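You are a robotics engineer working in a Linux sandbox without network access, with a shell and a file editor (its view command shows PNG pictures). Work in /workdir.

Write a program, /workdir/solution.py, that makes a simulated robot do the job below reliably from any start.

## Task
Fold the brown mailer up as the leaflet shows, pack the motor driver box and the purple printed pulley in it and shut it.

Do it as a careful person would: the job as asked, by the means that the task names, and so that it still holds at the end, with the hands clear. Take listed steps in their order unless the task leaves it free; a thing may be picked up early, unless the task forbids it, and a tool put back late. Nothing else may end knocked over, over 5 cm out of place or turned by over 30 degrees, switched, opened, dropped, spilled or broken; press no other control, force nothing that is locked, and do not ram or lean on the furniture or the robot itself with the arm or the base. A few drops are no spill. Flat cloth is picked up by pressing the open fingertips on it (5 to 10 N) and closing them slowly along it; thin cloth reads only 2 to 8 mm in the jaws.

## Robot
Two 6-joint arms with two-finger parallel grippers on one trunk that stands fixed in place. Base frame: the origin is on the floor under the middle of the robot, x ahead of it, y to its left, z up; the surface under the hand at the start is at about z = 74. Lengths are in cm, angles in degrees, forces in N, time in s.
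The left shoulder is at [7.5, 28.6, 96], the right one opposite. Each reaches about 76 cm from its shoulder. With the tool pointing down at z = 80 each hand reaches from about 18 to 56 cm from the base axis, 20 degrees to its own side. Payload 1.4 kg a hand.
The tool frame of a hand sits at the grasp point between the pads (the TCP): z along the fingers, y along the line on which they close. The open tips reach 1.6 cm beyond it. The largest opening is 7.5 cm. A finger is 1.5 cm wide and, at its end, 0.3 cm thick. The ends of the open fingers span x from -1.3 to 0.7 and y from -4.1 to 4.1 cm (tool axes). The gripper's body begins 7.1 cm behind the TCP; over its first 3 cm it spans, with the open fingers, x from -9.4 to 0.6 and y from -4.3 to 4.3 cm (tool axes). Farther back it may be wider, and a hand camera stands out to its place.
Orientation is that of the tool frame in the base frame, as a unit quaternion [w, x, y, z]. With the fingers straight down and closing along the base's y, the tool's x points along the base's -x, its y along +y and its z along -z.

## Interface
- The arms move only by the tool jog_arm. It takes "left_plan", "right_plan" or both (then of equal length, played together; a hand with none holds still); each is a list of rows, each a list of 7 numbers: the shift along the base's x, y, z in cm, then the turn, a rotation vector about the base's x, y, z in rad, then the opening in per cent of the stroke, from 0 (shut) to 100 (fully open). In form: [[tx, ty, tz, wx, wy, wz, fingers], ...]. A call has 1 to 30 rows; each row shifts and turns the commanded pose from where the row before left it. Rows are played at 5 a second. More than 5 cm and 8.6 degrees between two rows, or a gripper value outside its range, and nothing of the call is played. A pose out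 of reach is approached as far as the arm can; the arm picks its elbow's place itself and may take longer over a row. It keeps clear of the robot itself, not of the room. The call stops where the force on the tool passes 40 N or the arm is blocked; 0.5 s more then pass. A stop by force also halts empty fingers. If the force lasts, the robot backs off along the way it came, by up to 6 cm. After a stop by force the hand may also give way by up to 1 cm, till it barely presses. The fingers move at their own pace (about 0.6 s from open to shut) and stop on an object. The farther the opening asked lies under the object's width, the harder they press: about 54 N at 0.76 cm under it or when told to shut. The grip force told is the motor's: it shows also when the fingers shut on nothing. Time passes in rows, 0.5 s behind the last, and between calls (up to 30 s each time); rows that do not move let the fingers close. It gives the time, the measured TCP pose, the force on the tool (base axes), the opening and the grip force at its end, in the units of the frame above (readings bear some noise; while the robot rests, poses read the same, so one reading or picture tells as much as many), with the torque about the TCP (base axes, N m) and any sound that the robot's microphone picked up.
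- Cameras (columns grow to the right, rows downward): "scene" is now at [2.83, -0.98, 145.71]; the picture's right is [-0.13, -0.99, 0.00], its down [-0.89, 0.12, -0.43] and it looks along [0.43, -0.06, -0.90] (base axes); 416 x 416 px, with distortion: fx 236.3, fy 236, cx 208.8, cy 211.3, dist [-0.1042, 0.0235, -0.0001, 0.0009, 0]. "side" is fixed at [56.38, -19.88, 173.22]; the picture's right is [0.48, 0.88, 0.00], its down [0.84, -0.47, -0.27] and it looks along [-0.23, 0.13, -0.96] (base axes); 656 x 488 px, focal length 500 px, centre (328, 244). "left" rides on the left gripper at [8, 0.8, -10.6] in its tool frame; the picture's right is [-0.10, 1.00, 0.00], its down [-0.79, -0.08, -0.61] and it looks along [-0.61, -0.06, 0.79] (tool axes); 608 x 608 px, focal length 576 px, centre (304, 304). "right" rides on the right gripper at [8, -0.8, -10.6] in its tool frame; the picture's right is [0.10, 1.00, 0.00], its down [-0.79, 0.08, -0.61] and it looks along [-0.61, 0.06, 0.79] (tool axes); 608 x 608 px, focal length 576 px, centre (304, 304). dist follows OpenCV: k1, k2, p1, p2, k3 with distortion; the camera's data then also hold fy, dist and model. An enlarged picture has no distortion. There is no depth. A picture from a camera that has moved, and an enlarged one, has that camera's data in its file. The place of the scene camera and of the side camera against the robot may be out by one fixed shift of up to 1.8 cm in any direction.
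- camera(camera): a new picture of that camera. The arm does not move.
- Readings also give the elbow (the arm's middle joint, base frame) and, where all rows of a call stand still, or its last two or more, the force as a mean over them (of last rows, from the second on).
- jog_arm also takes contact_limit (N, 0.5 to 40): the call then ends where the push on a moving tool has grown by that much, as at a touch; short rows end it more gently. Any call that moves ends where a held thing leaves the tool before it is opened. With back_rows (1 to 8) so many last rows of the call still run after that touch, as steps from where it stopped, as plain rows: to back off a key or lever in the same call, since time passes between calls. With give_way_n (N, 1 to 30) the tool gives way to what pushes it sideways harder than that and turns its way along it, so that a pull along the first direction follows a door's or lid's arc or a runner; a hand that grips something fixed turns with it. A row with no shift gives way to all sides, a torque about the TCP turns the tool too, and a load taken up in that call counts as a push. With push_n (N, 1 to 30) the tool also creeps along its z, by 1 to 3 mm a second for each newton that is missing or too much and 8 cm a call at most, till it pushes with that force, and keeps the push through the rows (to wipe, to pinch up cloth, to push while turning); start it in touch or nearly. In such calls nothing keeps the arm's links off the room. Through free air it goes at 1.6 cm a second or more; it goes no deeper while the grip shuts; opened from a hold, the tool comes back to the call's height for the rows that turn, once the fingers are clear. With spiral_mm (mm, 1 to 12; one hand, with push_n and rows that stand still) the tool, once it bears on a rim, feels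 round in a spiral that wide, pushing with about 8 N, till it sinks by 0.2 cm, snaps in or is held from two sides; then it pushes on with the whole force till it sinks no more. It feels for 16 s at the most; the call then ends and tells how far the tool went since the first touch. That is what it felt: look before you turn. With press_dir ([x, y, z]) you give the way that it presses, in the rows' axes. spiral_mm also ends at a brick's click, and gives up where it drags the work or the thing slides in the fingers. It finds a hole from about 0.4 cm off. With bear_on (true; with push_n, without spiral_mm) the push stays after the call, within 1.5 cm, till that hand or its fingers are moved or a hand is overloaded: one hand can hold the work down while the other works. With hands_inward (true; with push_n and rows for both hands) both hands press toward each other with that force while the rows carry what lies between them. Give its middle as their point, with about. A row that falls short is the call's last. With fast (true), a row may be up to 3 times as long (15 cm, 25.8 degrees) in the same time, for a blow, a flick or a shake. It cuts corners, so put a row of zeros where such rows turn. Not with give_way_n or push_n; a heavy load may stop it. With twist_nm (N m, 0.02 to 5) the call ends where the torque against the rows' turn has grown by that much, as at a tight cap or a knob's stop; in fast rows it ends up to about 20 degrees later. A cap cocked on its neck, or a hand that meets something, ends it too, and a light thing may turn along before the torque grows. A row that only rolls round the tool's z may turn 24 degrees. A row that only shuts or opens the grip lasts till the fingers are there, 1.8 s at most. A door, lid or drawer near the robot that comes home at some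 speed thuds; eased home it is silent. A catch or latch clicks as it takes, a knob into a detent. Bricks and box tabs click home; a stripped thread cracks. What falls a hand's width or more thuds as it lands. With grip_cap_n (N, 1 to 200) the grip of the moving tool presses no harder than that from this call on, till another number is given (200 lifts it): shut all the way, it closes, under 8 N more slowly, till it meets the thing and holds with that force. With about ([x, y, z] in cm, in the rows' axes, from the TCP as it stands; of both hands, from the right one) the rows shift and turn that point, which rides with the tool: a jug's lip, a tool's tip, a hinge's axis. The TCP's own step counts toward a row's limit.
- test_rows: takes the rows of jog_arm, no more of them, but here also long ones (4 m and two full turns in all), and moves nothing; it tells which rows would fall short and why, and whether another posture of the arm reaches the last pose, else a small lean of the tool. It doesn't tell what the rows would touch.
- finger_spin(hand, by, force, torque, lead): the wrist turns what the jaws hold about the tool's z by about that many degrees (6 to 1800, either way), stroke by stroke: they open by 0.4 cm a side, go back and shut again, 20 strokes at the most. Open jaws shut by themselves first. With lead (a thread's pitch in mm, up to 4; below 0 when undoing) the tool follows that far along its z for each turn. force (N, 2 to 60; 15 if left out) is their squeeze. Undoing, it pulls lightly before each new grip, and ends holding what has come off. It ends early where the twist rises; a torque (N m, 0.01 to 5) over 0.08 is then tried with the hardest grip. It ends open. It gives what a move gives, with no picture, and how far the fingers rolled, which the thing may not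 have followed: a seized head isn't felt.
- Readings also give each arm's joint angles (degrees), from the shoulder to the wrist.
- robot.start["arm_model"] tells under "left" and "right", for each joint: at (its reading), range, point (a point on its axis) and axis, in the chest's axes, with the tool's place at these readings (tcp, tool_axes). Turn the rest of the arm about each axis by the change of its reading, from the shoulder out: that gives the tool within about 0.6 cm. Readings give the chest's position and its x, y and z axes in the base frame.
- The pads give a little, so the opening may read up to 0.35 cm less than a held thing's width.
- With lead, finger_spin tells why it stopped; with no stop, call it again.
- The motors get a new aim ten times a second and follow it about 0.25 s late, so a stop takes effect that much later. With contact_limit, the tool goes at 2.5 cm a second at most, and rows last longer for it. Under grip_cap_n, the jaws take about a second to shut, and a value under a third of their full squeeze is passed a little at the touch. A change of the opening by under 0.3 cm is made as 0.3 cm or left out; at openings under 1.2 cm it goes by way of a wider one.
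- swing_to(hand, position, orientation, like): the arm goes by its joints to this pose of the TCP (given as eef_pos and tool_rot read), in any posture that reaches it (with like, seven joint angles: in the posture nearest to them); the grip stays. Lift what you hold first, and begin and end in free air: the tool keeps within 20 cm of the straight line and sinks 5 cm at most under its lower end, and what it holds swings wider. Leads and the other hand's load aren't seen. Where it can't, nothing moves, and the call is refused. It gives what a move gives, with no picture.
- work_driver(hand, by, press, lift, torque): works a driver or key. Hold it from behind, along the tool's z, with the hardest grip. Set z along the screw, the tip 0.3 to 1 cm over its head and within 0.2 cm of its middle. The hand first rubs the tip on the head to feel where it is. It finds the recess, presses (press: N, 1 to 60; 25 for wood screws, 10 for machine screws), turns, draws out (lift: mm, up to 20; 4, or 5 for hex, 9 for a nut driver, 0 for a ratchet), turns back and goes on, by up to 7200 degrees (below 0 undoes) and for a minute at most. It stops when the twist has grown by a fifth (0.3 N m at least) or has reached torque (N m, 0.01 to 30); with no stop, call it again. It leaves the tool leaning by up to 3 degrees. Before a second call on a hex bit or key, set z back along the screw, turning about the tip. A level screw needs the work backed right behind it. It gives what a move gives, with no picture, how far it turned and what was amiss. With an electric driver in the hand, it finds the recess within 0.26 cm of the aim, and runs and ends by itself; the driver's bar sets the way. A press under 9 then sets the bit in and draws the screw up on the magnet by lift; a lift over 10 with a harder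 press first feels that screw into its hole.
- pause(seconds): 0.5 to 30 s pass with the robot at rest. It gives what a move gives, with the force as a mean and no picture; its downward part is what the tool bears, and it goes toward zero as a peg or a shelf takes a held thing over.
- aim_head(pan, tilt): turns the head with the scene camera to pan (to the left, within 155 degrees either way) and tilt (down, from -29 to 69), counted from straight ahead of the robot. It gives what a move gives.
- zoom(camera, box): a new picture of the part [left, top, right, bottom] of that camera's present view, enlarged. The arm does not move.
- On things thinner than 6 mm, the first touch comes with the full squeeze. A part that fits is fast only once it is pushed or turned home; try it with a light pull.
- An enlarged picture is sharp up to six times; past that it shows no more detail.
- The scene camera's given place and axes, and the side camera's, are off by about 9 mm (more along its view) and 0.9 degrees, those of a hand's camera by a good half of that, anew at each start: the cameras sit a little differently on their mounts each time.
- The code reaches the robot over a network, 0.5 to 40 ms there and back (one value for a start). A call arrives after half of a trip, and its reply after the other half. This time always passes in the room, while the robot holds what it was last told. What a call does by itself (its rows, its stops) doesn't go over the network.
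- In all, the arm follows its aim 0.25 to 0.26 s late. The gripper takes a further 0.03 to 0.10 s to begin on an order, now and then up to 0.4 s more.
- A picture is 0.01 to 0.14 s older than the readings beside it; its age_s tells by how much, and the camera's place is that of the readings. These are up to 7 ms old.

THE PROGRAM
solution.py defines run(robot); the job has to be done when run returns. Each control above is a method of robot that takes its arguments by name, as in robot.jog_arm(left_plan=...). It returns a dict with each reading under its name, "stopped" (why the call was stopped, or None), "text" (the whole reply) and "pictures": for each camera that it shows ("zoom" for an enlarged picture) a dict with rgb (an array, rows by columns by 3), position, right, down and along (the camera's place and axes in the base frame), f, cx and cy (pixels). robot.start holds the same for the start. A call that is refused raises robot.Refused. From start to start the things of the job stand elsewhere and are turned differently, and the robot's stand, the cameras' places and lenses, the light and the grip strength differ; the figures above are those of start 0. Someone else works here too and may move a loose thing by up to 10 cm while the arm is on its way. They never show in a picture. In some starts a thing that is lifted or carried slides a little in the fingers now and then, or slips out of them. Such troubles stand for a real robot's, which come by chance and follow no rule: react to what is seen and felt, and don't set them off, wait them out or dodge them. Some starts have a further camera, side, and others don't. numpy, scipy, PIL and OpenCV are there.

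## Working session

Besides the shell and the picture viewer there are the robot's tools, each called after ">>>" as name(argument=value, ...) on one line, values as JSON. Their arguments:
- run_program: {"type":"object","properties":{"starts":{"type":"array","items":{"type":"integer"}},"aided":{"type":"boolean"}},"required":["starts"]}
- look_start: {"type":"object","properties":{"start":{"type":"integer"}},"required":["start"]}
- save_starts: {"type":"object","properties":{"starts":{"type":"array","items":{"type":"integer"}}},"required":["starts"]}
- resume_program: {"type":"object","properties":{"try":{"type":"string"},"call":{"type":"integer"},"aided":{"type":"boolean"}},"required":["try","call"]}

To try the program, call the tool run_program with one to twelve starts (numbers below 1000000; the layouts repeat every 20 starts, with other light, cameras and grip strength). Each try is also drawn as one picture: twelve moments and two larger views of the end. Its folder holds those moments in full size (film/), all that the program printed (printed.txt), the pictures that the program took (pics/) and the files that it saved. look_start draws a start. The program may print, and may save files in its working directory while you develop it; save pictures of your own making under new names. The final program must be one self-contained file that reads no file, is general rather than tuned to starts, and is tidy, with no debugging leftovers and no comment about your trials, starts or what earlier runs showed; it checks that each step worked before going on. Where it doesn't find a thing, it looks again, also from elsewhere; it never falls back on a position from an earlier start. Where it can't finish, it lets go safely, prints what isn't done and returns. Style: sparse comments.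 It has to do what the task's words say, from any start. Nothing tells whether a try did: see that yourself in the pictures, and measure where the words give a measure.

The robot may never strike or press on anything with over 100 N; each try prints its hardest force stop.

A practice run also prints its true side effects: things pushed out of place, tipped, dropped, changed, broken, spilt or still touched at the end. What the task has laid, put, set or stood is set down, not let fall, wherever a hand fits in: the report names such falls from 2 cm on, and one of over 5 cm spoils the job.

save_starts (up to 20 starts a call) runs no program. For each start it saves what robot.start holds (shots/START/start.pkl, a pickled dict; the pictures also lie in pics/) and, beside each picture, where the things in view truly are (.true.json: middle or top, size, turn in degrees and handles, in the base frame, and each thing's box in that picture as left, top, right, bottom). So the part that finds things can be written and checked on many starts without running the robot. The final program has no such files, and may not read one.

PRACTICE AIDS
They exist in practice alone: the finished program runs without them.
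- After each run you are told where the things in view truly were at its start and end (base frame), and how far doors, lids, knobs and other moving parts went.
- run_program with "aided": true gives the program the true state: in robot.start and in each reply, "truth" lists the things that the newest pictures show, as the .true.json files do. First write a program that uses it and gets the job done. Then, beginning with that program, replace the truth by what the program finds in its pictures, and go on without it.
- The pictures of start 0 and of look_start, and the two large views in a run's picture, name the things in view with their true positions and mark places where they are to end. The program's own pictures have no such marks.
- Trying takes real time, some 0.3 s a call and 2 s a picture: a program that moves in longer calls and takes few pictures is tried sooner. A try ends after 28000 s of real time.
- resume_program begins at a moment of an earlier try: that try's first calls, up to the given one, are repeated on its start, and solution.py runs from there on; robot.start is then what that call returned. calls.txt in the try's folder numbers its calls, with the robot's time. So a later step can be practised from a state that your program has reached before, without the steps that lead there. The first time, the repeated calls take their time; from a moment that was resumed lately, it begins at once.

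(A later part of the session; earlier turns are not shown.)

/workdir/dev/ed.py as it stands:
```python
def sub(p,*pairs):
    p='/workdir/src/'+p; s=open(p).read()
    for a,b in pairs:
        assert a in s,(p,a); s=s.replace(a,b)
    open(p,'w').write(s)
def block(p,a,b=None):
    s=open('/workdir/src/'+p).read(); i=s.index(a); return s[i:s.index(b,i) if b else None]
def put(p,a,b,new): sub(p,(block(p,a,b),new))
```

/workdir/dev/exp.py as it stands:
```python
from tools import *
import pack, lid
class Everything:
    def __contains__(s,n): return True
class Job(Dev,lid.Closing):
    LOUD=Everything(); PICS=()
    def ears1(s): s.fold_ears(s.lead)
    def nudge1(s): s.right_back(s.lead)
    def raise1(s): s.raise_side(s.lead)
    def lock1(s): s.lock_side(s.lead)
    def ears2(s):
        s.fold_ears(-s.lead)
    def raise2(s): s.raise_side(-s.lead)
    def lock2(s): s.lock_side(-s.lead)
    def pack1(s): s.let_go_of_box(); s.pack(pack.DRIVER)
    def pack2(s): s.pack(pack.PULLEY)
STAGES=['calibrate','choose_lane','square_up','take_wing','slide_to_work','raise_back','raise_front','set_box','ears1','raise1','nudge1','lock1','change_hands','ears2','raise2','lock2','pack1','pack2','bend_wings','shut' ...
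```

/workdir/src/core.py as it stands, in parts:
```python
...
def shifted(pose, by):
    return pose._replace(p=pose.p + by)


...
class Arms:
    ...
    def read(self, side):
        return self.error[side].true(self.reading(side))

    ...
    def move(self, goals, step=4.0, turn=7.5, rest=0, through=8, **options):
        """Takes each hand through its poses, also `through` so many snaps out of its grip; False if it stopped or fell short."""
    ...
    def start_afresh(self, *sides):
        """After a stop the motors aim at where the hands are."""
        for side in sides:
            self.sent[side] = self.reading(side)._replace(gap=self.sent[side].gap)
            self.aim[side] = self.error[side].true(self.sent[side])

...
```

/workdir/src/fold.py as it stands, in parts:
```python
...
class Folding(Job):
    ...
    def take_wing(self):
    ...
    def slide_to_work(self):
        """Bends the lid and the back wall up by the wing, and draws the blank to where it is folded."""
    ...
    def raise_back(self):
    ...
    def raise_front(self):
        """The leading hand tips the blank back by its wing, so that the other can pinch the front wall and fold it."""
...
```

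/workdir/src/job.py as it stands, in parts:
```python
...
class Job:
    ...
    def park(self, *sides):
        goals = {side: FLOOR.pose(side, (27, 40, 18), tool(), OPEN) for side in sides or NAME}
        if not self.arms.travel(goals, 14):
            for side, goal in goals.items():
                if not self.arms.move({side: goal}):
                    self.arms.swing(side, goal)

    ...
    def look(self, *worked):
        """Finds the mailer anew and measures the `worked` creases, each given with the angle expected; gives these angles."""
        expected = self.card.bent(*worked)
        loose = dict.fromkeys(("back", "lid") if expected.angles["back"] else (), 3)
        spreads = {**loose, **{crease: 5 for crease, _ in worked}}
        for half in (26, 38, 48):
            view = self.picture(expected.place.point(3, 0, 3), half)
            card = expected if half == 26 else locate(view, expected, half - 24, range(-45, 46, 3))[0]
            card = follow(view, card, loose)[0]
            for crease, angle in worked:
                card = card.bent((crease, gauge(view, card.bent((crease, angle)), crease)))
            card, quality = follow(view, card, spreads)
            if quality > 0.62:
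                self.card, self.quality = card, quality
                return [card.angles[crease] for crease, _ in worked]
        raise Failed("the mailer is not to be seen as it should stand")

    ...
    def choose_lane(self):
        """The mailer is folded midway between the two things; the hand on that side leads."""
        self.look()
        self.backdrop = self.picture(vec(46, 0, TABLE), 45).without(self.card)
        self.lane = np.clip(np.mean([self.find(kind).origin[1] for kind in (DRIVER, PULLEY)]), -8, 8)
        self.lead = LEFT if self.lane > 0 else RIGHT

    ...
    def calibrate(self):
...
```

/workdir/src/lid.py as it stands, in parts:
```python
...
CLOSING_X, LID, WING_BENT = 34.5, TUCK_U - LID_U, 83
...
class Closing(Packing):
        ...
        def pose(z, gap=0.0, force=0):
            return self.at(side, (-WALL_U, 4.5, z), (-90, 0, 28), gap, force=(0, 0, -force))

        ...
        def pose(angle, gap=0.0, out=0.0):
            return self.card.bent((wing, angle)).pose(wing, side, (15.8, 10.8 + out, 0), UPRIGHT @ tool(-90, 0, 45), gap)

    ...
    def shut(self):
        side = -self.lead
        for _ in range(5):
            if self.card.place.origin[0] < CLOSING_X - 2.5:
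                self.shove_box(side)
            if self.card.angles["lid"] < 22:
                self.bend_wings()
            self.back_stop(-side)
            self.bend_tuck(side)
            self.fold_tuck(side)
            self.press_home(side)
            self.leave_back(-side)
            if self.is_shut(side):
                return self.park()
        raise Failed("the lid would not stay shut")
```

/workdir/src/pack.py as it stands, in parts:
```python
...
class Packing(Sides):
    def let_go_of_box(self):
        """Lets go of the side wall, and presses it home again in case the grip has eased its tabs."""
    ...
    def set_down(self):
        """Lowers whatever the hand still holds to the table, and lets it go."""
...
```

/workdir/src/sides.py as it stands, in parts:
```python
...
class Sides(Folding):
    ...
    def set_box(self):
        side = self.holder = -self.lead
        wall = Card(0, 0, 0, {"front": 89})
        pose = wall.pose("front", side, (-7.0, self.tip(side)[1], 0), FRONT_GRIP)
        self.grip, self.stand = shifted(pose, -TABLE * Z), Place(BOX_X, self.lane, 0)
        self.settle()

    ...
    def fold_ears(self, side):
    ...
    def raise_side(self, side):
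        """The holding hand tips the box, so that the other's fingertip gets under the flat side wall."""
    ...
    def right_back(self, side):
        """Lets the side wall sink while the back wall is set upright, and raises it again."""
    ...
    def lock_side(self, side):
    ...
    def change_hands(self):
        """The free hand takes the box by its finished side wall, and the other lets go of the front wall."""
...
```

```bash
cd /workdir && cat > src/main.py <<'E'
from lid import *


class Mailing(Closing):
    def let_go(self):
        """Sets down what is held, opens the fingers and draws the hands clear."""
        if self.load:
            self.set_down()
        self.arms.start_afresh(*NAME)
        hands = {side: pose._replace(gap=min(self.arms.read(side).gap + 2.5, OPEN)) for side, pose in self.arms.aim.items()}
        self.arms.move(hands, rest=3, grip_cap_n=200)
        for side in NAME:
            self.arms.move({side: shifted(hands[side], -8 * hands[side].R[:, 2])}, step=2)
            self.park(side)

    def persist(self, step, *things):
        """Takes a step that begins with empty hands, and anew if it goes wrong."""
        for _ in range(2):
            try:
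                return step(*things)
            except Failed as error:
                print(f"Trying again: {error}.")
                self.let_go()
        step(*things)

    def survey(self):
        self.calibrate()
        self.choose_lane()

    def fold_ends(self):
        self.take_wing()
        self.slide_to_work()
        self.raise_back()
        self.raise_front()
        self.set_box()

    def fold_first_side(self):
        self.fold_ears(self.lead)
        self.raise_side(self.lead)
        self.right_back(self.lead)
        self.lock_side(self.lead)

    def fold_second_side(self):
        self.change_hands()
        self.fold_ears(-self.lead)
        self.raise_side(-self.lead)
        self.lock_side(-self.lead)
        self.let_go_of_box()


def run(robot):
    job = Mailing(robot)
    steps = [("find the mailer and the two things", lambda: job.persist(job.survey)),
             ("fold the back and front walls up", job.fold_ends),
             ("fold and lock the first side wall", job.fold_first_side),
             ("fold and lock the second side wall", job.fold_second_side),
             ("pack the motor driver box", lambda: job.persist(job.pack, DRIVER)),
             ("pack the purple printed pulley", lambda: job.persist(job.pack, PULLEY)),
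             ("shut the mailer", lambda: job.persist(job.shut))]
    for k, (_, step) in enumerate(steps):
        try:
            step()
        except Exception as error:
            print(f"Stopped: {error}. Not done: {'; '.join(name for name, _ in steps[k:])}.")
            try:
                job.let_go()
            except robot.Refused:
                print("The hands could not be drawn clear.")
            return
    print("The mailer is folded, packed and shut.")
E
cat > dev/build.py <<'E'
"""joins src/*.py into /workdir/final.py"""
import re,ast,collections
HEAD='''"""Folds the brown mailer from its flat blank, packs the motor driver box and the pulley, and shuts it.

Lengths are in cm, angles in degrees, forces in N.
"""
'''
parts=[]
for n in 'core card view eyes things job fold sides pack lid main'.split():
    s=open(f'/workdir/src/{n}.py').read()
    s=re.sub(r'^from \w+ import \*\n','',s,flags=re.M)
    s=re.sub(r'^ *note\(.*\n','',s,flags=re.M)
    s=s.replace('self.card, self.quality = card, quality','self.card = card')
    parts.append(s.strip('\n'))
S=HEAD+'\n\n\n'.join(parts)+'\n'
open('/workdir/final.py','w').write(S)
T=ast.parse(S); words=collections.Counter(re.findall(r'\w+',S))
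names=[n.name for n in ast.walk(T) if isinstance(n,(ast.FunctionDef,ast.ClassDef))]+[n.id for n in ast.walk(T) if isinstance(n,ast.Name) and isinstance(n.ctx,ast.Store)]+[n.attr for n in ast.walk(T) if isinstance(n,ast.Attribute) and isinstance(n.ctx,ast.Store)]
print('lines',S.count('\n'),'longest',max(map(len,S.split('\n'))),'unused',sorted({n for n in names if words[n]==1}))
for f in ast.walk(T):
    if isinstance(f,ast.FunctionDef):
        st={n.id for n in ast.walk(f) if isinstance(n,ast.Name) and isinstance(n.ctx,ast.Store)}|{a.arg for a in f.args.args}; ld={n.id for n in ast.walk(f) if isinstance(n,ast.Name) and isinstance(n.ctx,ast.Load)}
        if st-ld-{'_','self'}: print('unused local',f.name,st-ld-{'_','self'})
top=collections.Counter([n.name for n in T.body if isinstance(n,(ast.FunctionDef,ast.ClassDef))]+[x.id for n in T.body if isinstance(n,ast.Assign) for t in n.targets for x in ast.walk(t) if isinstance(x,ast.Name)])
meth=collections.Counter(m.name for c in T.body if isinstance(c,ast.ClassDef) and c.name in('Job','Folding','Sides','Packing','Closing','Mailing') for m in c.body if isinstance(m,ast.FunctionDef))
print('twice',[k for k,v in (top|meth).items() if v>1])
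E
cp solution.py dev/stub.py; cd dev && python3 - <<'E'
from ed import *
sub('lid.py',('''        side = -self.lead
        for _ in range(5):
            if self.card.place.origin[0] < CLOSING_X - 2.5:''','''        side = -self.lead
        self.look()
        for _ in range(5):
            if self.card.place.origin[0] < CLOSING_X - 2.5:'''))
E
python3 build.py; sed -i 's/import pack, lid/import pack, lid, main/; s/class Job(Dev,lid.Closing)/class Job(Dev,main.Mailing)/' exp.py; echo none > until; cat stub.py
```

```text
lines 1758 longest 153 unused ['run']
unused local camera_mount {'side'}
twice []
import sys; sys.path[:0]=['/workdir/dev']
import harness, exp
def run(robot): harness.drive(robot, exp.Job, exp.STAGES, open('/workdir/dev/until').read().strip())
```

```bash
cd /workdir; ls; ls runs | tail -5; wc -l src/*.py final.py; grep -n "camera_mount" -r src dev/*.py | head -20
```

```text
dev
final.py
pics
runs
shots
solution.py
src
start0
v
090_start58
093_start42
094_start57
095_start42
096_start57
   114 src/card.py
   290 src/core.py
   140 src/eyes.py
   232 src/fold.py
   164 src/job.py
   206 src/lid.py
    70 src/main.py
   117 src/pack.py
   192 src/sides.py
    47 src/things.py
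   192 src/view.py
  1758 final.py
  3522 total
src/eyes.py:17:def camera_mount(side, view, reading, light):
src/job.py:135:        mount = self.eyes.mounts[side] = camera_mount(side, view, reading, np.max([v.light for _, v in shots], 0))grep: src/__pycache__/job.cpython-313.pyc: binary file matches
grep: src/__pycache__/eyes.cpython-313.pyc: binary file matches
```

```bash
cd /workdir; cat src/main.py; cat dev/build.py
```

```text
from lid import *


class Mailing(Closing):
    def let_go(self):
        """Sets down what is held, opens the fingers and draws the hands clear."""
        if self.load:
            self.set_down()
        self.arms.start_afresh(*NAME)
        hands = {side: pose._replace(gap=min(self.arms.read(side).gap + 2.5, OPEN)) for side, pose in self.arms.aim.items()}
        self.arms.move(hands, rest=3, grip_cap_n=200)
        for side in NAME:
            self.arms.move({side: shifted(hands[side], -8 * hands[side].R[:, 2])}, step=2)
            self.park(side)

    def persist(self, step, *things):
        """Takes a step that begins with empty hands, and anew if it goes wrong."""
        for _ in range(2):
            try:
                return step(*things)
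            except Failed as error:
                print(f"Trying again: {error}.")
                self.let_go()
        step(*things)

    def survey(self):
        self.calibrate()
        self.choose_lane()

    def fold_ends(self):
        self.take_wing()
        self.slide_to_work()
        self.raise_back()
        self.raise_front()
        self.set_box()

    def fold_first_side(self):
        self.fold_ears(self.lead)
        self.raise_side(self.lead)
        self.right_back(self.lead)
        self.lock_side(self.lead)

    def fold_second_side(self):
        self.change_hands()
        self.fold_ears(-self.lead)
        self.raise_side(-self.lead)
        self.lock_side(-self.lead)
        self.let_go_of_box()


def run(robot):
    job = Mailing(robot)
    steps = [("find the mailer and the two things", lambda: job.persist(job.survey)),
             ("fold the back and front walls up", job.fold_ends),
             ("fold and lock the first side wall", job.fold_first_side),
             ("fold and lock the second side wall", job.fold_second_side),
             ("pack the motor driver box", lambda: job.persist(job.pack, DRIVER)),
             ("pack the purple printed pulley", lambda: job.persist(job.pack, PULLEY)),
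             ("shut the mailer", lambda: job.persist(job.shut))]
    for k, (_, step) in enumerate(steps):
        try:
            step()
        except Exception as error:
            print(f"Stopped: {error}. Not done: {'; '.join(name for name, _ in steps[k:])}.")
            try:
                job.let_go()
            except robot.Refused:
                print("The hands could not be drawn clear.")
            return
    print("The mailer is folded, packed and shut.")
"""joins src/*.py into /workdir/final.py"""
import re,ast,collections
HEAD='''"""Folds the brown mailer from its flat blank, packs the motor driver box and the pulley, and shuts it.

Lengths are in cm, angles in degrees, forces in N.
"""
'''
parts=[]
for n in 'core card view eyes things job fold sides pack lid main'.split():
    s=open(f'/workdir/src/{n}.py').read()
    s=re.sub(r'^from \w+ import \*\n','',s,flags=re.M)
    s=re.sub(r'^ *note\(.*\n','',s,flags=re.M)
    s=s.replace('self.card, self.quality = card, quality','self.card = card')
    parts.append(s.strip('\n'))
S=HEAD+'\n\n\n'.join(parts)+'\n'
open('/workdir/final.py','w').write(S)
T=ast.parse(S); words=collections.Counter(re.findall(r'\w+',S))
names=[n.name for n in ast.walk(T) if isinstance(n,(ast.FunctionDef,ast.ClassDef))]+[n.id for n in ast.walk(T) if isinstance(n,ast.Name) and isinstance(n.ctx,ast.Store)]+[n.attr for n in ast.walk(T) if isinstance(n,ast.Attribute) and isinstance(n.ctx,ast.Store)]
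print('lines',S.count('\n'),'longest',max(map(len,S.split('\n'))),'unused',sorted({n for n in names if words[n]==1}))
for f in ast.walk(T):
    if isinstance(f,ast.FunctionDef):
        st={n.id for n in ast.walk(f) if isinstance(n,ast.Name) and isinstance(n.ctx,ast.Store)}|{a.arg for a in f.args.args}; ld={n.id for n in ast.walk(f) if isinstance(n,ast.Name) and isinstance(n.ctx,ast.Load)}
        if st-ld-{'_','self'}: print('unused local',f.name,st-ld-{'_','self'})
top=collections.Counter([n.name for n in T.body if isinstance(n,(ast.FunctionDef,ast.ClassDef))]+[x.id for n in T.body if isinstance(n,ast.Assign) for t in n.targets for x in ast.walk(t) if isinstance(x,ast.Name)])
meth=collections.Counter(m.name for c in T.body if isinstance(c,ast.ClassDef) and c.name in('Job','Folding','Sides','Packing','Closing','Mailing') for m in c.body if isinstance(m,ast.FunctionDef))
print('twice',[k for k,v in (top|meth).items() if v>1])
```

```bash
cd /workdir; cat src/core.py src/eyes.py
```

```text
import copy
import re
from collections import namedtuple

import cv2
import numpy as np
from scipy.optimize import least_squares
from scipy.spatial.transform import Rotation

LEFT, RIGHT = 1, -1
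NAME = {LEFT: "left", RIGHT: "right"}
X, Y, Z = np.eye(3)
MIRROR = np.diag([1.0, -1.0, 1.0])
OPEN = 7.5
TABLE = 74.0
STIFFNESS = np.array([80.0, 75, 80, 15, 11, 11])
LOWEST, HIGHEST = np.array([(-148, -88, 14, -88, 2, -118), (173, 118, 175, 88, 178, 118)])

Pose = namedtuple("Pose", "p R gap")


class Failed(Exception):
    pass


def vec(*a):
    return np.array(a, float)


def rot(axis, degrees):
    return cv2.Rodrigues(axis * np.radians(degrees))[0]


def turn_between(a, b):
    return Rotation.from_matrix(b @ a.T).as_rotvec()


def cos(degrees):
    return np.cos(np.radians(degrees))


def sin(degrees):
    return np.sin(np.radians(degrees))


def tool(heading=0, tilt=0, pitch=0):
    """Fingers down, their slanted side toward `heading`; the wrist leans to the +y finger (tilt) and to the camera (pitch)."""
    return rot(Z, heading) @ rot(X, -tilt) @ rot(Y, -pitch) @ np.diag([-1.0, 1.0, -1.0])


def blend(a, b, t):
    R = Rotation.from_rotvec(turn_between(a.R, b.R) * t).as_matrix() @ a.R
    return Pose(a.p + (b.p - a.p) * t, R, a.gap + (b.gap - a.gap) * t)


def rows_between(a, b, step, turn):
    return max(np.linalg.norm(b.p - a.p) / step, np.degrees(np.linalg.norm(turn_between(a.R, b.R))) / turn)


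def shifted(pose, by):
    return pose._replace(p=pose.p + by)


def carried(pose, frame):
    return Pose(frame.p + frame.R @ pose.p, frame.R @ pose.R, pose.gap)


def relative(pose, frame):
    return Pose(frame.R.T @ (pose.p - frame.p), frame.R.T @ pose.R, pose.gap)


def mirrored(pose):
    return Pose(MIRROR @ pose.p, MIRROR @ pose.R @ MIRROR, pose.gap)


def joints(side, pose):
    """The joint angles that reach a pose (as the right arm's), and how far it lies beyond the arm's length."""
    p, R, _ = mirrored(pose) if side == LEFT else pose
    w = p - R @ vec(4.42, 0, 16.63) - vec(6, -30, 96)
    q1 = np.degrees(np.arctan2(w[1], w[0]))
    R1 = rot(Z, q1)
    z = R1.T @ R[:, 2]
    b = np.degrees(np.arctan2(z[0], z[2])) % 360
    q5 = 90 - np.degrees(np.arcsin(z[1]))
    w = R1.T @ w - vec(2 + 7.4 * sin(b), 0, 7.4 * cos(b))
    upper, fore = 26.4, np.hypot(24.5, 6)
    c = (w @ w - upper ** 2 - fore ** 2) / (2 * upper * fore)
    e = np.arccos(np.clip(c, -1, 1))
    q2 = np.degrees(np.arctan2(w[0], w[2]) - np.arctan2(fore * np.sin(e), upper + fore * np.cos(e)))
    q3 = np.degrees(e + np.arctan2(6, 24.5))
    M = (R1 @ rot(Y, b) @ rot(X, q5 - 90)).T @ R
    return vec(q1, q2, q3, b - q2 - q3, q5, np.degrees(np.arctan2(M[1, 0], M[0, 0]))), max(abs(c) - 1, 0)


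def joint_room(side, pose):
    """Degrees left to the nearest joint limit at this pose; negative where it is out of reach."""
    q, beyond = joints(side, pose)
    return min((q - LOWEST).min(), (HIGHEST - q).min()) - 100 * beyond


def stand_room(side, pose):
    """Centimetres left between the hand and the robot's stand."""
    balls = np.array([(9, 0.8 * side, -11.4, 3.2), (0, pose.gap / 2, 1.6, 2.5), (0, -pose.gap / 2, 1.6, 2.5), (-4.4, 0, -16.6, 4)]
                     + [(x, y, z, 5.7) for x in (-6.5, -2.1) for y in (-2.8, 2.8) for z in (-7.1, -10)])
    off = (balls[:, :3] @ pose.R.T + pose.p)[:, ::2] - (14.9, 84.8)
    return (np.linalg.norm(np.maximum(off, 0), axis=1) + np.minimum(off.max(1), 0) - balls[:, 3]).min()


def chain(q):
    """The right arm at these angles: the tool's pose, and each joint's place and axis."""
    R, p, places, axes = np.eye(3), vec(6, -30, 96), [], []
    for angle, axis, link in zip(q - vec(0, 0, 0, 0, 90, 0), (Z, Y, Y, Y, X, Z),
                                 ((2, 0, 0), (0, 0, 26.4), (-6, 0, 24.5), (0, 0, 7.4), (0, 0, 0), (4.42, 0, 16.63))):
        places.append(p)
        axes.append(R @ axis)
        R = R @ rot(axis, angle)
        p = p + R @ vec(*link)
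    return Pose(p, R, 0.0), np.array(places), np.array(axes)


def eased(side, pose):
    """The pose, turned about the fingertips as far as the wrist's limits ask."""
    for _ in range(8):
        q = joints(side, pose)[0]
        excess = np.clip(np.clip(q, LOWEST, HIGHEST) - q, -10, 10)[3:]
        if np.abs(excess).max() < 0.1:
            break
        turn = rot(excess @ chain(q)[2][3:] @ (-MIRROR if side == LEFT else np.eye(3)), 0.6)
        pose = Pose(pose.p + 1.6 * (pose.R - turn @ pose.R)[:, 2], turn @ pose.R, pose.gap)
    return pose


def arm_shapes(side, pose):
    """An arm at this pose of its tool, as rounded convex parts: (corners, radius)."""
    at, axes = (a @ (MIRROR if side == LEFT else np.eye(3)) for a in chain(joints(side, pose)[0])[1:])
    half = pose.gap / 2
    hand = [([(x, s * (half + y), z) for z, back, thick in ((1.6, -0.6, 0.3), (-7.1, -8.4, 2.1)) for x in (back, 0.65) for y in (0, thick)], 0.1)
            for s in NAME]
    hand += [([(x, y, z) for x in (-8.9, 0.1) for y in (-4.2, 4.2) for z in (-7.6, -10)], 0.7), ([(-4.4, 0, -10), (-4.4, 0, -17)], 3.8),
             ([(9, 0.8 * side, -11.4)], 2.2), ([(9, 0.8 * side, -13), (-1, 0, -13)], 1.2)]
    return ([(np.array(corners) @ pose.R.T + pose.p, radius) for corners, radius in hand]
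            + [(at[i:i + 2], radius) for i, radius in ((1, 4.5), (2, 4.5), (3, 3.8))] + [(at[4] - np.outer((0, 6), axes[4]), 3.8)])


def weight_torques(q):
    hand, at, axes = chain(q)
    masses = vec(0, 1.3, 1.0, 0.45, 0.4, 0.7)
    centres = np.array([at[0], *(at[1:4] + at[2:5]) / 2, at[4] + hand.R @ vec(0, 0, 4), at[4] + hand.R @ vec(3, 0, 9)])
    return vec(*(np.cross(centres[j:] - at[j], -0.0981 * masses[j:, None] * Z).sum(0) @ axes[j] for j in range(6)))


def pushing(side, pose, force):
    """The aim at which the soft joints make the fingertips, standing at `pose`, push with this force."""
    hand, at, axes = chain(q := joints(side, pose)[0])
    force = MIRROR @ force if side == LEFT else force
    torques = np.einsum("ij,ij->i", np.cross(hand.p + 1.6 * hand.R[:, 2] - at, force), axes) / 100
    bent = chain(q + np.degrees(torques / STIFFNESS))[0]
    if side == LEFT:
        hand, bent = mirrored(hand), mirrored(bent)
    return Pose(pose.p + bent.p - hand.p, bent.R @ hand.R.T @ pose.R, pose.gap)


class ArmError:
    """How a hand's true pose differs from its reading: the joints' offsets, their sag, and the world frame's own error."""

    def __init__(self, side, offsets=np.zeros(6), sag=np.zeros(6), frame=np.zeros(4)):
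        self.side, self.offsets, self.sag, self.frame = side, offsets, sag, frame

    def true(self, reading, q=None, torques=None):
        q = joints(self.side, reading)[0] if q is None else q
        torques = weight_torques(q) if torques is None else torques
        plain, bent = chain(q)[0], chain(q + self.offsets + self.sag * torques)[0]
        if self.side == LEFT:
            plain, bent = mirrored(plain), mirrored(bent)
        G = rot(Z, self.frame[3])
        p = G @ (reading.p + bent.p - plain.p - 35 * X) + 35 * X + self.frame[:3]
        return Pose(p, G @ bent.R @ plain.R.T @ reading.R, reading.gap)

    def reading(self, pose):
        guess = pose
        for _ in range(3):
            got = self.true(guess)
            guess = Pose(guess.p + pose.p - got.p, pose.R @ got.R.T @ guess.R, pose.gap)
        return guess


class Place:
    """A frame on the table: u ahead, v to the left. Poses are written for the left hand and mirrored for the right."""

    def __init__(self, x, y, yaw):
        self.origin, self.yaw, self.R = vec(x, y, TABLE), yaw, rot(Z, yaw)

    def point(self, u, v, z=0.0):
        return self.origin + self.R @ vec(u, v, z)

    def local(self, p):
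        return self.R.T @ (p - self.origin)

    def pose(self, side, at, R, gap=0.0, ref=(0, 0, 1.6), force=None):
        """The pose that puts the tool's point `ref` at `at`, pushing with `force`."""
        pose = Pose(vec(*at) - R @ vec(*ref), R, gap)
        p, R, _ = mirrored(pose) if side == RIGHT else pose
        pose = Pose(self.origin + self.R @ p, self.R @ R, gap)
        return pose if force is None else pushing(side, pose, self.R @ (vec(*force) * vec(1, side, 1)))


class Arms:
    """Moves the hands in true poses; `sent` is the same aim as the motors count it."""

    def __init__(self, robot):
        self.robot, self.now, self.clicks = robot, robot.start, 0
        self.sent = {side: self.reading(side) for side in NAME}
        self.set_errors({side: ArmError(side) for side in NAME})

    def set_errors(self, errors):
        self.error = errors
        self.aim = {side: errors[side].true(self.sent[side]) for side in NAME}

    def reading(self, side):
        w, x, y, z = self.now[NAME[side] + "_tool_rot"]
        R = Rotation.from_quat([x, y, z, w]).as_matrix()
        return Pose(vec(*self.now[NAME[side] + "_eef_pos"]), R, self.now[NAME[side] + "_width"])

    def read(self, side):
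        return self.error[side].true(self.reading(side))

    def lag(self, side):
        return self.read(side).p - self.aim[side].p

    def move(self, goals, step=4.0, turn=7.5, rest=0, through=8, **options):
        """Takes each hand through its poses, also `through` so many snaps out of its grip; False if it stopped or fell short."""
        goals = {side: [g] if isinstance(g, Pose) else list(g) for side, g in goals.items()}
        paths = {side: [self.aim[side]] for side in goals}
        for k in range(max(map(len, goals.values()))):
            legs = {side: (paths[side][-1], g[min(k, len(g) - 1)]) for side, g in goals.items()}
            n = max(1, int(np.ceil(max(rows_between(a, b, step, turn) for a, b in legs.values()) - 1e-6)))
            for side, (a, b) in legs.items():
                paths[side] += [blend(a, b, i / n) for i in range(1, n + 1)]
        paths = {side: path[1:] + [path[-1]] * rest for side, path in paths.items()}
        for i in range(0, len(next(iter(paths.values()))), 30):
            before = dict(self.aim)
            if not self.play({side: path[i:i + 30] for side, path in paths.items()}, options):
                snapped = re.search(r"row (\d+).*held thing left", self.now["stopped"] or "")
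                if not snapped or not through:
                    return False
                remaining = {**before, **{side: path[i + int(snapped[1]) - 1:] for side, path in paths.items()}}
                return self.move(remaining, through=through - 1, **options)
        return True

    def play(self, paths, options):
        sent = {side: [self.sent[side]] for side in paths}
        for side, path in paths.items():
            for pose in path:
                last, pose = sent[side][-1], eased(side, self.error[side].reading(pose))
                sent[side].append(blend(last, pose, 1 / max(rows_between(last, pose, 4.9, 8.5), 1))._replace(gap=pose.gap))
        plans = {NAME[side] + "_plan": [[*map(float, b.p - a.p), *map(float, turn_between(a.R, b.R)),
                                         float(np.clip(100 * b.gap / OPEN, 0, 100))] for a, b in zip(path, path[1:])]
                 for side, path in sent.items()}
        self.now = self.robot.jog_arm(**plans, **options)
        self.clicks += "".join(re.findall("heard:.*", self.now["text"])).count("click")
        done = not self.now["stopped"] and "out of reach" not in self.now["text"]
        for side, path in paths.items():
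            self.aim[side], self.sent[side] = path[-1], sent[side][-1]
        if not done:
            self.start_afresh(*(NAME if self.now["stopped"] else paths))
        return done

    def start_afresh(self, *sides):
        """After a stop the motors aim at where the hands are."""
        for side in sides:
            self.sent[side] = self.reading(side)._replace(gap=self.sent[side].gap)
            self.aim[side] = self.error[side].true(self.sent[side])

    def swing(self, side, pose):
        """Goes to a pose by the joints, into the posture that the arm had at the start."""
        p, R, _ = self.error[side].reading(pose)
        self.now = self.robot.swing_to(hand=NAME[side], position=p.tolist(), orientation=np.roll(Rotation.from_matrix(R).as_quat(), 1).tolist(),
                                       like=list(self.robot.start[NAME[side] + "_joint angles"]))
        self.start_afresh(*NAME)

    def grip(self, side, gap, rest=2, **options):
        return self.move({side: self.aim[side]._replace(gap=gap)}, rest=rest, **options)

    def travel(self, goals, height=12.0):
        """Up, across and down to each pose."""
        paths = {}
        for side, goal in goals.items():
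            z, here = max(TABLE + height, goal.p[2]), self.aim[side]
            paths[side] = [here._replace(p=vec(*here.p[:2], max(here.p[2], z))), goal._replace(p=vec(*goal.p[:2], z)), goal]
        return self.move(paths, step=4.4)
from view import *


def fingertips(light):
    """Where the two open fingertips lie in a hand camera's picture."""
    window = cv2.normalize(light[150:450], None, 0, 255, cv2.NORM_MINMAX).astype(np.uint8)
    dark = cv2.threshold(window, 0, 1, cv2.THRESH_BINARY_INV + cv2.THRESH_OTSU)[1]
    parts = cv2.connectedComponents(cv2.morphologyEx(dark, cv2.MORPH_OPEN, np.ones((3, 3), np.uint8)))[1]
    tips = []
    for column in (90, 517):
        rows, columns = np.nonzero(parts == parts[-1, column])
        top = rows < rows.min() + 10
        tips.append((columns[top].mean(), rows[top].mean() + 150))
    return np.array(tips)


def camera_mount(side, view, reading, light):
    """The hand camera's place and axes in the tool frame, the place corrected by where it sees the fingertips."""
    eye, axes = reading.R.T @ (view.eye - reading.p), view.axes @ reading.R
    rays = np.c_[(fingertips(light) - view.centre) / view.f, [1, 1]] @ axes
    apart = vec(0, OPEN + 0.38, 0)
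    depths = np.linalg.lstsq(np.c_[-rays[0], rays[1]], apart, rcond=None)[0]
    seen = vec(0.53, 0, 1.5) - depths @ rays / 2
    sound = np.linalg.norm(seen - eye) < 2.0 and np.linalg.norm(np.c_[-rays[0], rays[1]] @ depths - apart) < 0.4
    return (seen if sound else eye), axes


def aligned(view, card):
    """A hand camera's view, moved so that it agrees with the flat blank; and how well it does."""
    cell = 8
    n, margin = view.rgb.shape[0] // cell, int(view.f * np.radians(9) / cell)
    grid = (np.mgrid[-margin:n + margin, -margin:n + margin][::-1].reshape(2, -1).T + 0.5) * cell - 0.5
    shape = np.isfinite(card.hits(view.eye, view.on_plane(grid, TABLE + THICK)).min(1)).reshape(n + 2 * margin, -1)
    brown, light = (cv2.resize(image, (n, n), interpolation=cv2.INTER_AREA) for image in (view.brown, view.light))
    evidence = (brown - 0.5) * (light > np.percentile(light, 80) - 0.6)
    score = cv2.matchTemplate(shape.astype(np.float32), evidence.astype(np.float32), cv2.TM_CCORR)
    down, right = (np.array(np.unravel_index(score.argmax(), score.shape)) - margin) * cell / view.f
    start = np.r_[0, 0, 0, view.axes[1] * right - view.axes[0] * down]
    x, quality = fit(lambda x: [(view.moved(x[:3], x[3:]), card)], start, [1] * 3 + [0.06] * 3, (1.5, 1.2, 0.8, 0.5, 0.3, 0.2))
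    return view.moved(x[:3], x[3:]), quality


class Sighting:
    """A hand's true pose as its camera tells it, with a weight for each direction."""

    def __init__(self, side, reading, view, card, mount):
        self.side, self.reading = side, reading
        self.q = joints(side, reading)[0]
        self.torques = weight_torques(self.q)
        self.R = view.axes.T @ mount[1]
        self.p = view.eye - self.R @ mount[0]
        edges = Edges(view, card)
        edges.find(0.2)

        def misfit(x):
            return edges.misfit(view.moved(x[:3] + np.cross(x[3:], view.eye - self.p), x[3:]), card)

        J = np.array([(misfit(1e-3 * d) - misfit(np.zeros(6))) / 1e-3 for d in np.eye(6)]).T / 0.25
        spread = np.linalg.inv(J.T @ J + 1e-3 * np.eye(6)) + np.diag([0.1] * 3 + [0.004] * 3) ** 2
        self.weight = np.linalg.cholesky(np.linalg.inv(spread)).T

    def misfit(self, error, mount_turn):
        pose = error.true(self.reading, self.q, self.torques)
        return np.r_[self.p - pose.p, turn_between(pose.R @ cv2.Rodrigues(mount_turn)[0], self.R)]


def fit_arms(sightings):
    """Each arm's error and its camera's turn on the mount, and how far each sighting stays off them."""
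    sag = vec(0.1, 0.1, 0.1, 0.65, 0.65, 0.65)
    spread = np.r_[[3] * 6, 0.5 * sag, [0.01] * 3]

    def model(x):
        parts = dict(zip(NAME, x[4:].reshape(2, -1) * spread))
        return {side: (ArmError(side, c[:6], sag + c[6:12], x[:4] * vec(2, 2, 0.5, 1.5)), c[12:]) for side, c in parts.items()}

    def residuals(x):
        arms = model(x)
        return np.concatenate([s.weight @ s.misfit(*arms[s.side]) for s in sightings] + [x])

    arms = model(least_squares(residuals, np.zeros(4 + 2 * len(spread)), loss="soft_l1", f_scale=2.0, max_nfev=12).x)
    return arms, vec(*(np.linalg.norm(s.misfit(*arms[s.side])[:3]) for s in sightings))


class Eyes:
    def __init__(self, robot, arms):
        self.robot, self.arms = robot, arms
        self.head, self.head_error, self.mounts = None, np.zeros(6), {}
        self.gains = dict.fromkeys(("scene", *NAME), 1.0)

    def balance(self, camera, views):
        """Takes a camera's colour cast out of these views and later ones: the table is grey, and the card redder."""
        colours = np.concatenate([view.table_colours() for view in views])
        colours = colours[colours.sum(1) > 0.6 * np.percentile(colours.sum(1), 80)] + 1
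        redness = colours[:, 0] / colours[:, 2]
        grey = np.median(colours[redness < 1.2 * np.percentile(redness, 5)], 0)
        self.gains[camera] = self.gains[camera] * grey.mean() / grey
        for view in views:
            view.tint(grey.mean() / grey)

    def turn_head(self, pan, tilt):
        self.arms.now = self.robot.aim_head(pan=pan, tilt=tilt)
        self.head, self.head_error = self.robot.camera(camera="scene")["pictures"]["scene"], np.zeros(6)

    def scene(self, point, half):
        """An enlarged picture from the head that reaches `half` centimetres round the point."""
        head = self.head
        shift, turn = self.head_error[:3], cv2.Rodrigues(self.head_error[3:])[0]
        d = np.array([head["right"], head["down"], head["along"]]) @ turn.T @ (point - head["position"] - shift)
        lens = np.array([[head["f"], 0, head["cx"]], [0, head.get("fy", head["f"]), head["cy"]], [0, 0, 1]], float)
        pixel = cv2.projectPoints(d[None], np.zeros(3), np.zeros(3), lens, vec(*head.get("dist", [0] * 5)))[0].ravel()
        size = min(head["rgb"].shape[:2])
        radius = min(half * head["f"] / d[2], size / 2 - 1)
        x, y = np.clip(pixel, radius, size - radius)
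        box = [int(round(b)) for b in (x - radius, y - radius, x + radius, y + radius)]
        return View(self.robot.zoom(camera="scene", box=box)["pictures"]["zoom"], self.gains["scene"]).moved(shift, self.head_error[3:])

    def hand(self, side):
        view = View(self.robot.camera(camera=NAME[side])["pictures"][NAME[side]], self.gains[side])
        if side in self.mounts:
            pose, (eye, axes) = self.arms.read(side), self.mounts[side]
            view.eye, view.axes = pose.p + pose.R @ eye, axes @ pose.R.T
        return view


def locate(view, card, reach, yaws):
    """Shifts and turns the card to where its outline holds the brown best; also gives how well (up to 1)."""
    cell, half = 0.6, 62
    n = half + int(reach / cell)
    brown = view.overhead(view.likely, card.place.origin, n, cell)
    best = (-np.inf,)
    for yaw in yaws:
        shape = np.zeros((2 * half + 1,) * 2, np.uint8)
        for outline in card.changed((0, 0, yaw)).outlines():
            cells = (view.on_plane(view.project(outline), TABLE) - card.place.origin)[:, 1::-1] / cell + half
            cv2.fillPoly(shape, [np.round(cells * 16).astype(np.int32)], 1, shift=4)
        border = cv2.dilate(shape, np.ones((7, 7))) - shape
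        score = cv2.matchTemplate(brown, (shape / shape.sum() - 0.5 * border / border.sum()).astype(np.float32), cv2.TM_CCORR)
        i, j = np.unravel_index(score.argmax(), score.shape)
        best = max(best, (score[i, j], (i + half - n) * cell, (j + half - n) * cell, yaw))
    return card.changed(best[1:]), best[0]
```

```bash
cd /workdir; cat src/job.py src/things.py
```

```text
from things import *

FLOOR = Place(0, 0, 0)
TIP = (0, 0, 1.6)
SURVEY = [((-2, 14, 16), (0, 0, -15)), ((-2, 14, 8), (0, 15, -10)), ((-2, 16, 5), (0, 45, 0)), ((0, 12, 12), (-45, 0, 0)),
          ((0, 8, 10), (-90, 0, 10)), ((0, 8, 6), (-90, 0, 30)), ((-5, 4, 8), (-90, -20, 0)), ((0, 0, 14), (-120, 0, -10)),
          ((0, -4, 12), (-90, 0, 10)), ((6, 10, 12), (-30, 20, 10)), ((10, 10, 6), (0, 20, 20)), ((3, 16, 11), (-50, 30, -5))]


class Job:
    def __init__(self, robot):
        self.robot = robot
        self.arms = Arms(robot)
        self.eyes = Eyes(robot, self.arms)
        self.card = self.backdrop = self.lane = self.lead = self.holder = self.load = None

    def at(self, side, at, angles, gap=0.0, ref=TIP, force=None):
        return self.card.place.pose(side, at, tool(*angles), gap, ref, force)

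    def tip(self, side, ref=TIP):
        """Where a point of the hand is, in the mailer's frame and as for the left hand."""
        pose, mirror = self.arms.read(side), vec(1, side, 1)
        return self.card.place.local(pose.p + pose.R @ (vec(*ref) * mirror)) * mirror

    def both(self, goals, step=1.5, turn=6.0, **options):
        if not self.arms.move(goals, step, turn, **options):
            raise Failed("an arm was stopped: " + (self.arms.now["stopped"] or "out of reach"))

    def go(self, side, *poses, **options):
        self.both({side: poses}, **options)

    def travel(self, side, pose, height=12.0):
        if not self.arms.travel({side: pose}, height):
            raise Failed("an arm was stopped on its way")

    def park(self, *sides):
        goals = {side: FLOOR.pose(side, (27, 40, 18), tool(), OPEN) for side in sides or NAME}
        if not self.arms.travel(goals, 14):
            for side, goal in goals.items():
                if not self.arms.move({side: goal}):
                    self.arms.swing(side, goal)

    def pinches_card(self, side):
        return 0.1 < self.arms.read(side).gap < 1

    def picture(self, point, half):
        view = self.eyes.scene(point, half)
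        view.discount({side: self.arms.read(side) for side in NAME}, self.backdrop)
        return view

    def look(self, *worked):
        """Finds the mailer anew and measures the `worked` creases, each given with the angle expected; gives these angles."""
        expected = self.card.bent(*worked)
        loose = dict.fromkeys(("back", "lid") if expected.angles["back"] else (), 3)
        spreads = {**loose, **{crease: 5 for crease, _ in worked}}
        for half in (26, 38, 48):
            view = self.picture(expected.place.point(3, 0, 3), half)
            card = expected if half == 26 else locate(view, expected, half - 24, range(-45, 46, 3))[0]
            card = follow(view, card, loose)[0]
            for crease, angle in worked:
                card = card.bent((crease, gauge(view, card.bent((crease, angle)), crease)))
            card, quality = follow(view, card, spreads)
            if quality > 0.62:
                self.card, self.quality = card, quality
                return [card.angles[crease] for crease, _ in worked]
        raise Failed("the mailer is not to be seen as it should stand")

    def stayed(self):
        """Looks whether the mailer still is where it was last seen."""
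        before = self.card.place
        self.look()
        return np.linalg.norm(self.card.place.origin - before.origin) < 2.5 and abs(self.card.place.yaw - before.yaw) < 8

    def approach(self, side, pose, height=12.0):
        """Travels to the pose on the mailer that `pose` gives, and again if the mailer has moved meanwhile."""
        for _ in range(3):
            self.travel(side, pose(), height)
            if self.stayed():
                return
        raise Failed("the mailer keeps moving")

    def find(self, kind):
        near = vec(42, 14 * kind.side, TABLE)
        for side in (None, *NAME):
            place = spot(self.picture(near, 48), kind, near, 45)
            if place:
                return spot(self.picture(place.origin, 11), kind, place.origin, 4) or place
            if side:
                self.travel(side, FLOOR.pose(side, (32, 28, 21), tool(), OPEN), 18)
                place = spot(self.eyes.hand(side), kind, near, 45)
                self.park(side)
                if place:
                    return place
        raise Failed(f"the {kind.name} was not found")

    def choose_lane(self):
        """The mailer is folded midway between the two things; the hand on that side leads."""
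        self.look()
        self.backdrop = self.picture(vec(46, 0, TABLE), 45).without(self.card)
        self.lane = np.clip(np.mean([self.find(kind).origin[1] for kind in (DRIVER, PULLEY)]), -8, 8)
        self.lead = LEFT if self.lane > 0 else RIGHT

    def find_blank(self):
        for pan, tilt in ((0, 62), (20, 55), (-20, 55)):
            self.eyes.turn_head(pan, tilt)
            view = self.eyes.scene(vec(42, pan / 2, TABLE), 48)
            self.eyes.balance("scene", [view])
            card, match = locate(view, Card(38, 0, 0), 35, range(-180, 180, 3))
            view = self.eyes.scene(card.place.point(7, 0), 27)
            x, _ = fit(lambda x: [(view, card.changed(x))], np.zeros(3), (1, 1, 3), (2.0, 1.2, 0.8))
            card = card.changed(x)
            views = [self.eyes.scene(card.place.point(*uv), 15) for uv in ((0, 11), (0, -11), (16, 0))]
            error, quality = fit(lambda x: [(v.moved(x[:3], x[3:]), card) for v in views], np.zeros(6),
                                 [1.5] * 3 + [0.02] * 3, (1.0, 0.6, 0.4, 0.25, 0.2))
            note("blank", card.place.origin, card.place.yaw, match, quality, error[:3], np.degrees(error[3:]))
            if match > 0.5 and quality > 0.6:
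                self.eyes.head_error, self.card = error, card
                return
        raise Failed("the flat mailer was not found")

    def sight_hand(self, side):
        """Looks at the blank with one hand's camera from many postures."""
        shots, (x, y, _) = [], self.card.place.origin
        place = Place(np.clip(x, 27, 34), y, np.clip(self.card.place.yaw, -15, 15))
        self.eyes.mounts.pop(side, None)
        for at, angles in SURVEY:
            pose = place.pose(side, at, tool(*angles), OPEN)
            if joint_room(side, pose) > 5 and stand_room(side, pose) > 1:
                (self.arms.move if shots else self.arms.travel)({side: pose})
                shots.append((self.arms.reading(side), self.eyes.hand(side)))
        self.park(side)
        self.eyes.balance(side, [view for _, view in shots])
        note("gains", self.eyes.gains["scene"], self.eyes.gains[side])
        reading, view = shots[0]
        mount = self.eyes.mounts[side] = camera_mount(side, view, reading, np.max([v.light for _, v in shots], 0))
        fitted = [(reading, *aligned(view, self.card)) for reading, view in shots]
        note("mount", mount[0], vec(*[q for *_, q in fitted]))
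        return [Sighting(side, reading, view, self.card, mount) for reading, view, quality in fitted if quality > 0.5]

    def calibrate(self):
        self.park()
        for _ in range(3):
            self.find_blank()
            sightings = self.sight_hand(LEFT) + self.sight_hand(RIGHT)
            arms, misses = fit_arms(sightings)
            note("misses", misses, arms[LEFT][0].frame, "sag", arms[LEFT][0].sag, arms[RIGHT][0].sag)
            if all(sum(s.side == side and miss < 0.5 for s, miss in zip(sightings, misses)) >= 5 for side in NAME):
                return self.adopt(arms)
        raise Failed("the hands' cameras don't agree with the arms")

    def adopt(self, arms):
        """Takes over the arms' errors, and moves the head's picture of the world onto the arms' frame."""
        frame, eyes = arms[LEFT][0].frame, self.eyes
        back, head = rot(Z, -frame[3]), vec(*eyes.head["position"])

        def moved(p):
            return back @ (p - 35 * X - vec(*frame[:2], 0)) + 35 * X

        self.card = Card(*moved(self.card.place.origin)[:2], self.card.place.yaw - frame[3])
        eyes.head_error = np.r_[moved(head + eyes.head_error[:3]) - head,
                                turn_between(np.eye(3), back @ cv2.Rodrigues(eyes.head_error[3:])[0])]
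        self.arms.set_errors({side: ArmError(side, e.offsets, e.sag, frame * vec(0, 0, 1, 0)) for side, (e, _) in arms.items()})
        for side, (_, turn) in arms.items():
            eyes.mounts[side] = (eyes.mounts[side][0], eyes.mounts[side][1] @ cv2.Rodrigues(turn)[0].T)
from eyes import *

Kind = namedtuple("Kind", "name side length width height ahead play")
DRIVER = Kind("motor driver box", LEFT, 8.0, 4.8, 1.8, 0.9, 18)
PULLEY = Kind("purple printed pulley", RIGHT, 4.9, 4.9, 1.7, 0.0, 40)
STRIPE = 1.45


def spot_pulley(view, near, reach):
    r, g, b = np.moveaxis(view.rgb, -1, 0)
    cell, n = 0.2, int((reach + 4) / 0.2)
    purple = view.overhead(np.clip(((np.minimum(r, b) - g) / (b + 20) - 0.08) / 0.08, 0, 1), near + PULLEY.height / 2 * Z, n, cell)
    grid = np.moveaxis(np.mgrid[-n:n + 1, -n:n + 1], 0, -1) * cell
    peak = grid.reshape(-1, 2)[cv2.GaussianBlur(purple, (0, 0), 1.5 / cell).argmax()]
    purple = purple * (np.linalg.norm(grid - peak, axis=-1) < 5)
    area = purple.sum() * cell ** 2
    middle = near[:2] + np.tensordot(purple, grid, 2) / (purple.sum() + 1e-9)
    return Place(*middle, 0), min(area / 20, 1)


def spot_driver(view, near, reach):
    """Finds the label by its blue stripe and its white field."""
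    r, g, b = np.moveaxis(view.rgb, -1, 0)
    blue = np.clip(((b - np.maximum(r, g)) / (b + 20) - 0.06) / 0.14, 0, 1) * (g > r - 0.08 * b)
    length, width, place = DRIVER.length / 2, DRIVER.width / 2, Place(*near[:2], 0)
    for cell, reach, yaws in ((0.3, reach, range(0, 360, 5)), (0.1, 0.8, range(-5, 6))):
        half, best = int(5.6 / cell), (-np.inf,)
        n, middle = half + int(reach / cell), vec(*place.origin[:2], near[2] + DRIVER.height)
        blues, lights = (view.overhead(image, middle, n, cell) for image in (blue, np.log(b + 15)))
        lights = np.maximum(lights, np.median(lights) - 0.15)
        for yaw in yaws:
            u, v = np.tensordot(rot(Z, place.yaw + yaw)[:2, :2].T, np.mgrid[-half:half + 1, -half:half + 1] * cell, 1)
            label, around = (np.clip((np.minimum(length - abs(u), width - abs(v)) + by) / cell + 0.5, 0, 1) for by in (0, 0.8))
            stripe = label * np.clip((v - width + STRIPE) / cell + 0.5, 0, 1)
            stripe, field, ring = ((a / a.sum()).astype(np.float32) for a in (stripe, label - stripe, around - label))
            bluer = cv2.matchTemplate(blues, stripe - field - ring, cv2.TM_CCORR)
            score = bluer + np.clip(cv2.matchTemplate(lights, field - ring, cv2.TM_CCORR), -0.3, 0.3) * np.clip(8 * bluer, 0, 2)
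            i, j = np.unravel_index(score.argmax(), score.shape)
            best = max(best, (score[i, j], bluer[i, j], (i + half - n) * cell, (j + half - n) * cell, yaw))
        place = Place(*(place.origin[:2] + best[2:4]), place.yaw + best[4])
    return place, min(best[1] / 0.5, 1)


def spot(view, kind, near, reach):
    """Where the thing lies within reach of a point at the height of its foot, or None."""
    place, clarity = (spot_driver if kind is DRIVER else spot_pulley)(view, near, reach)
    return place if clarity > 0.4 else None
```

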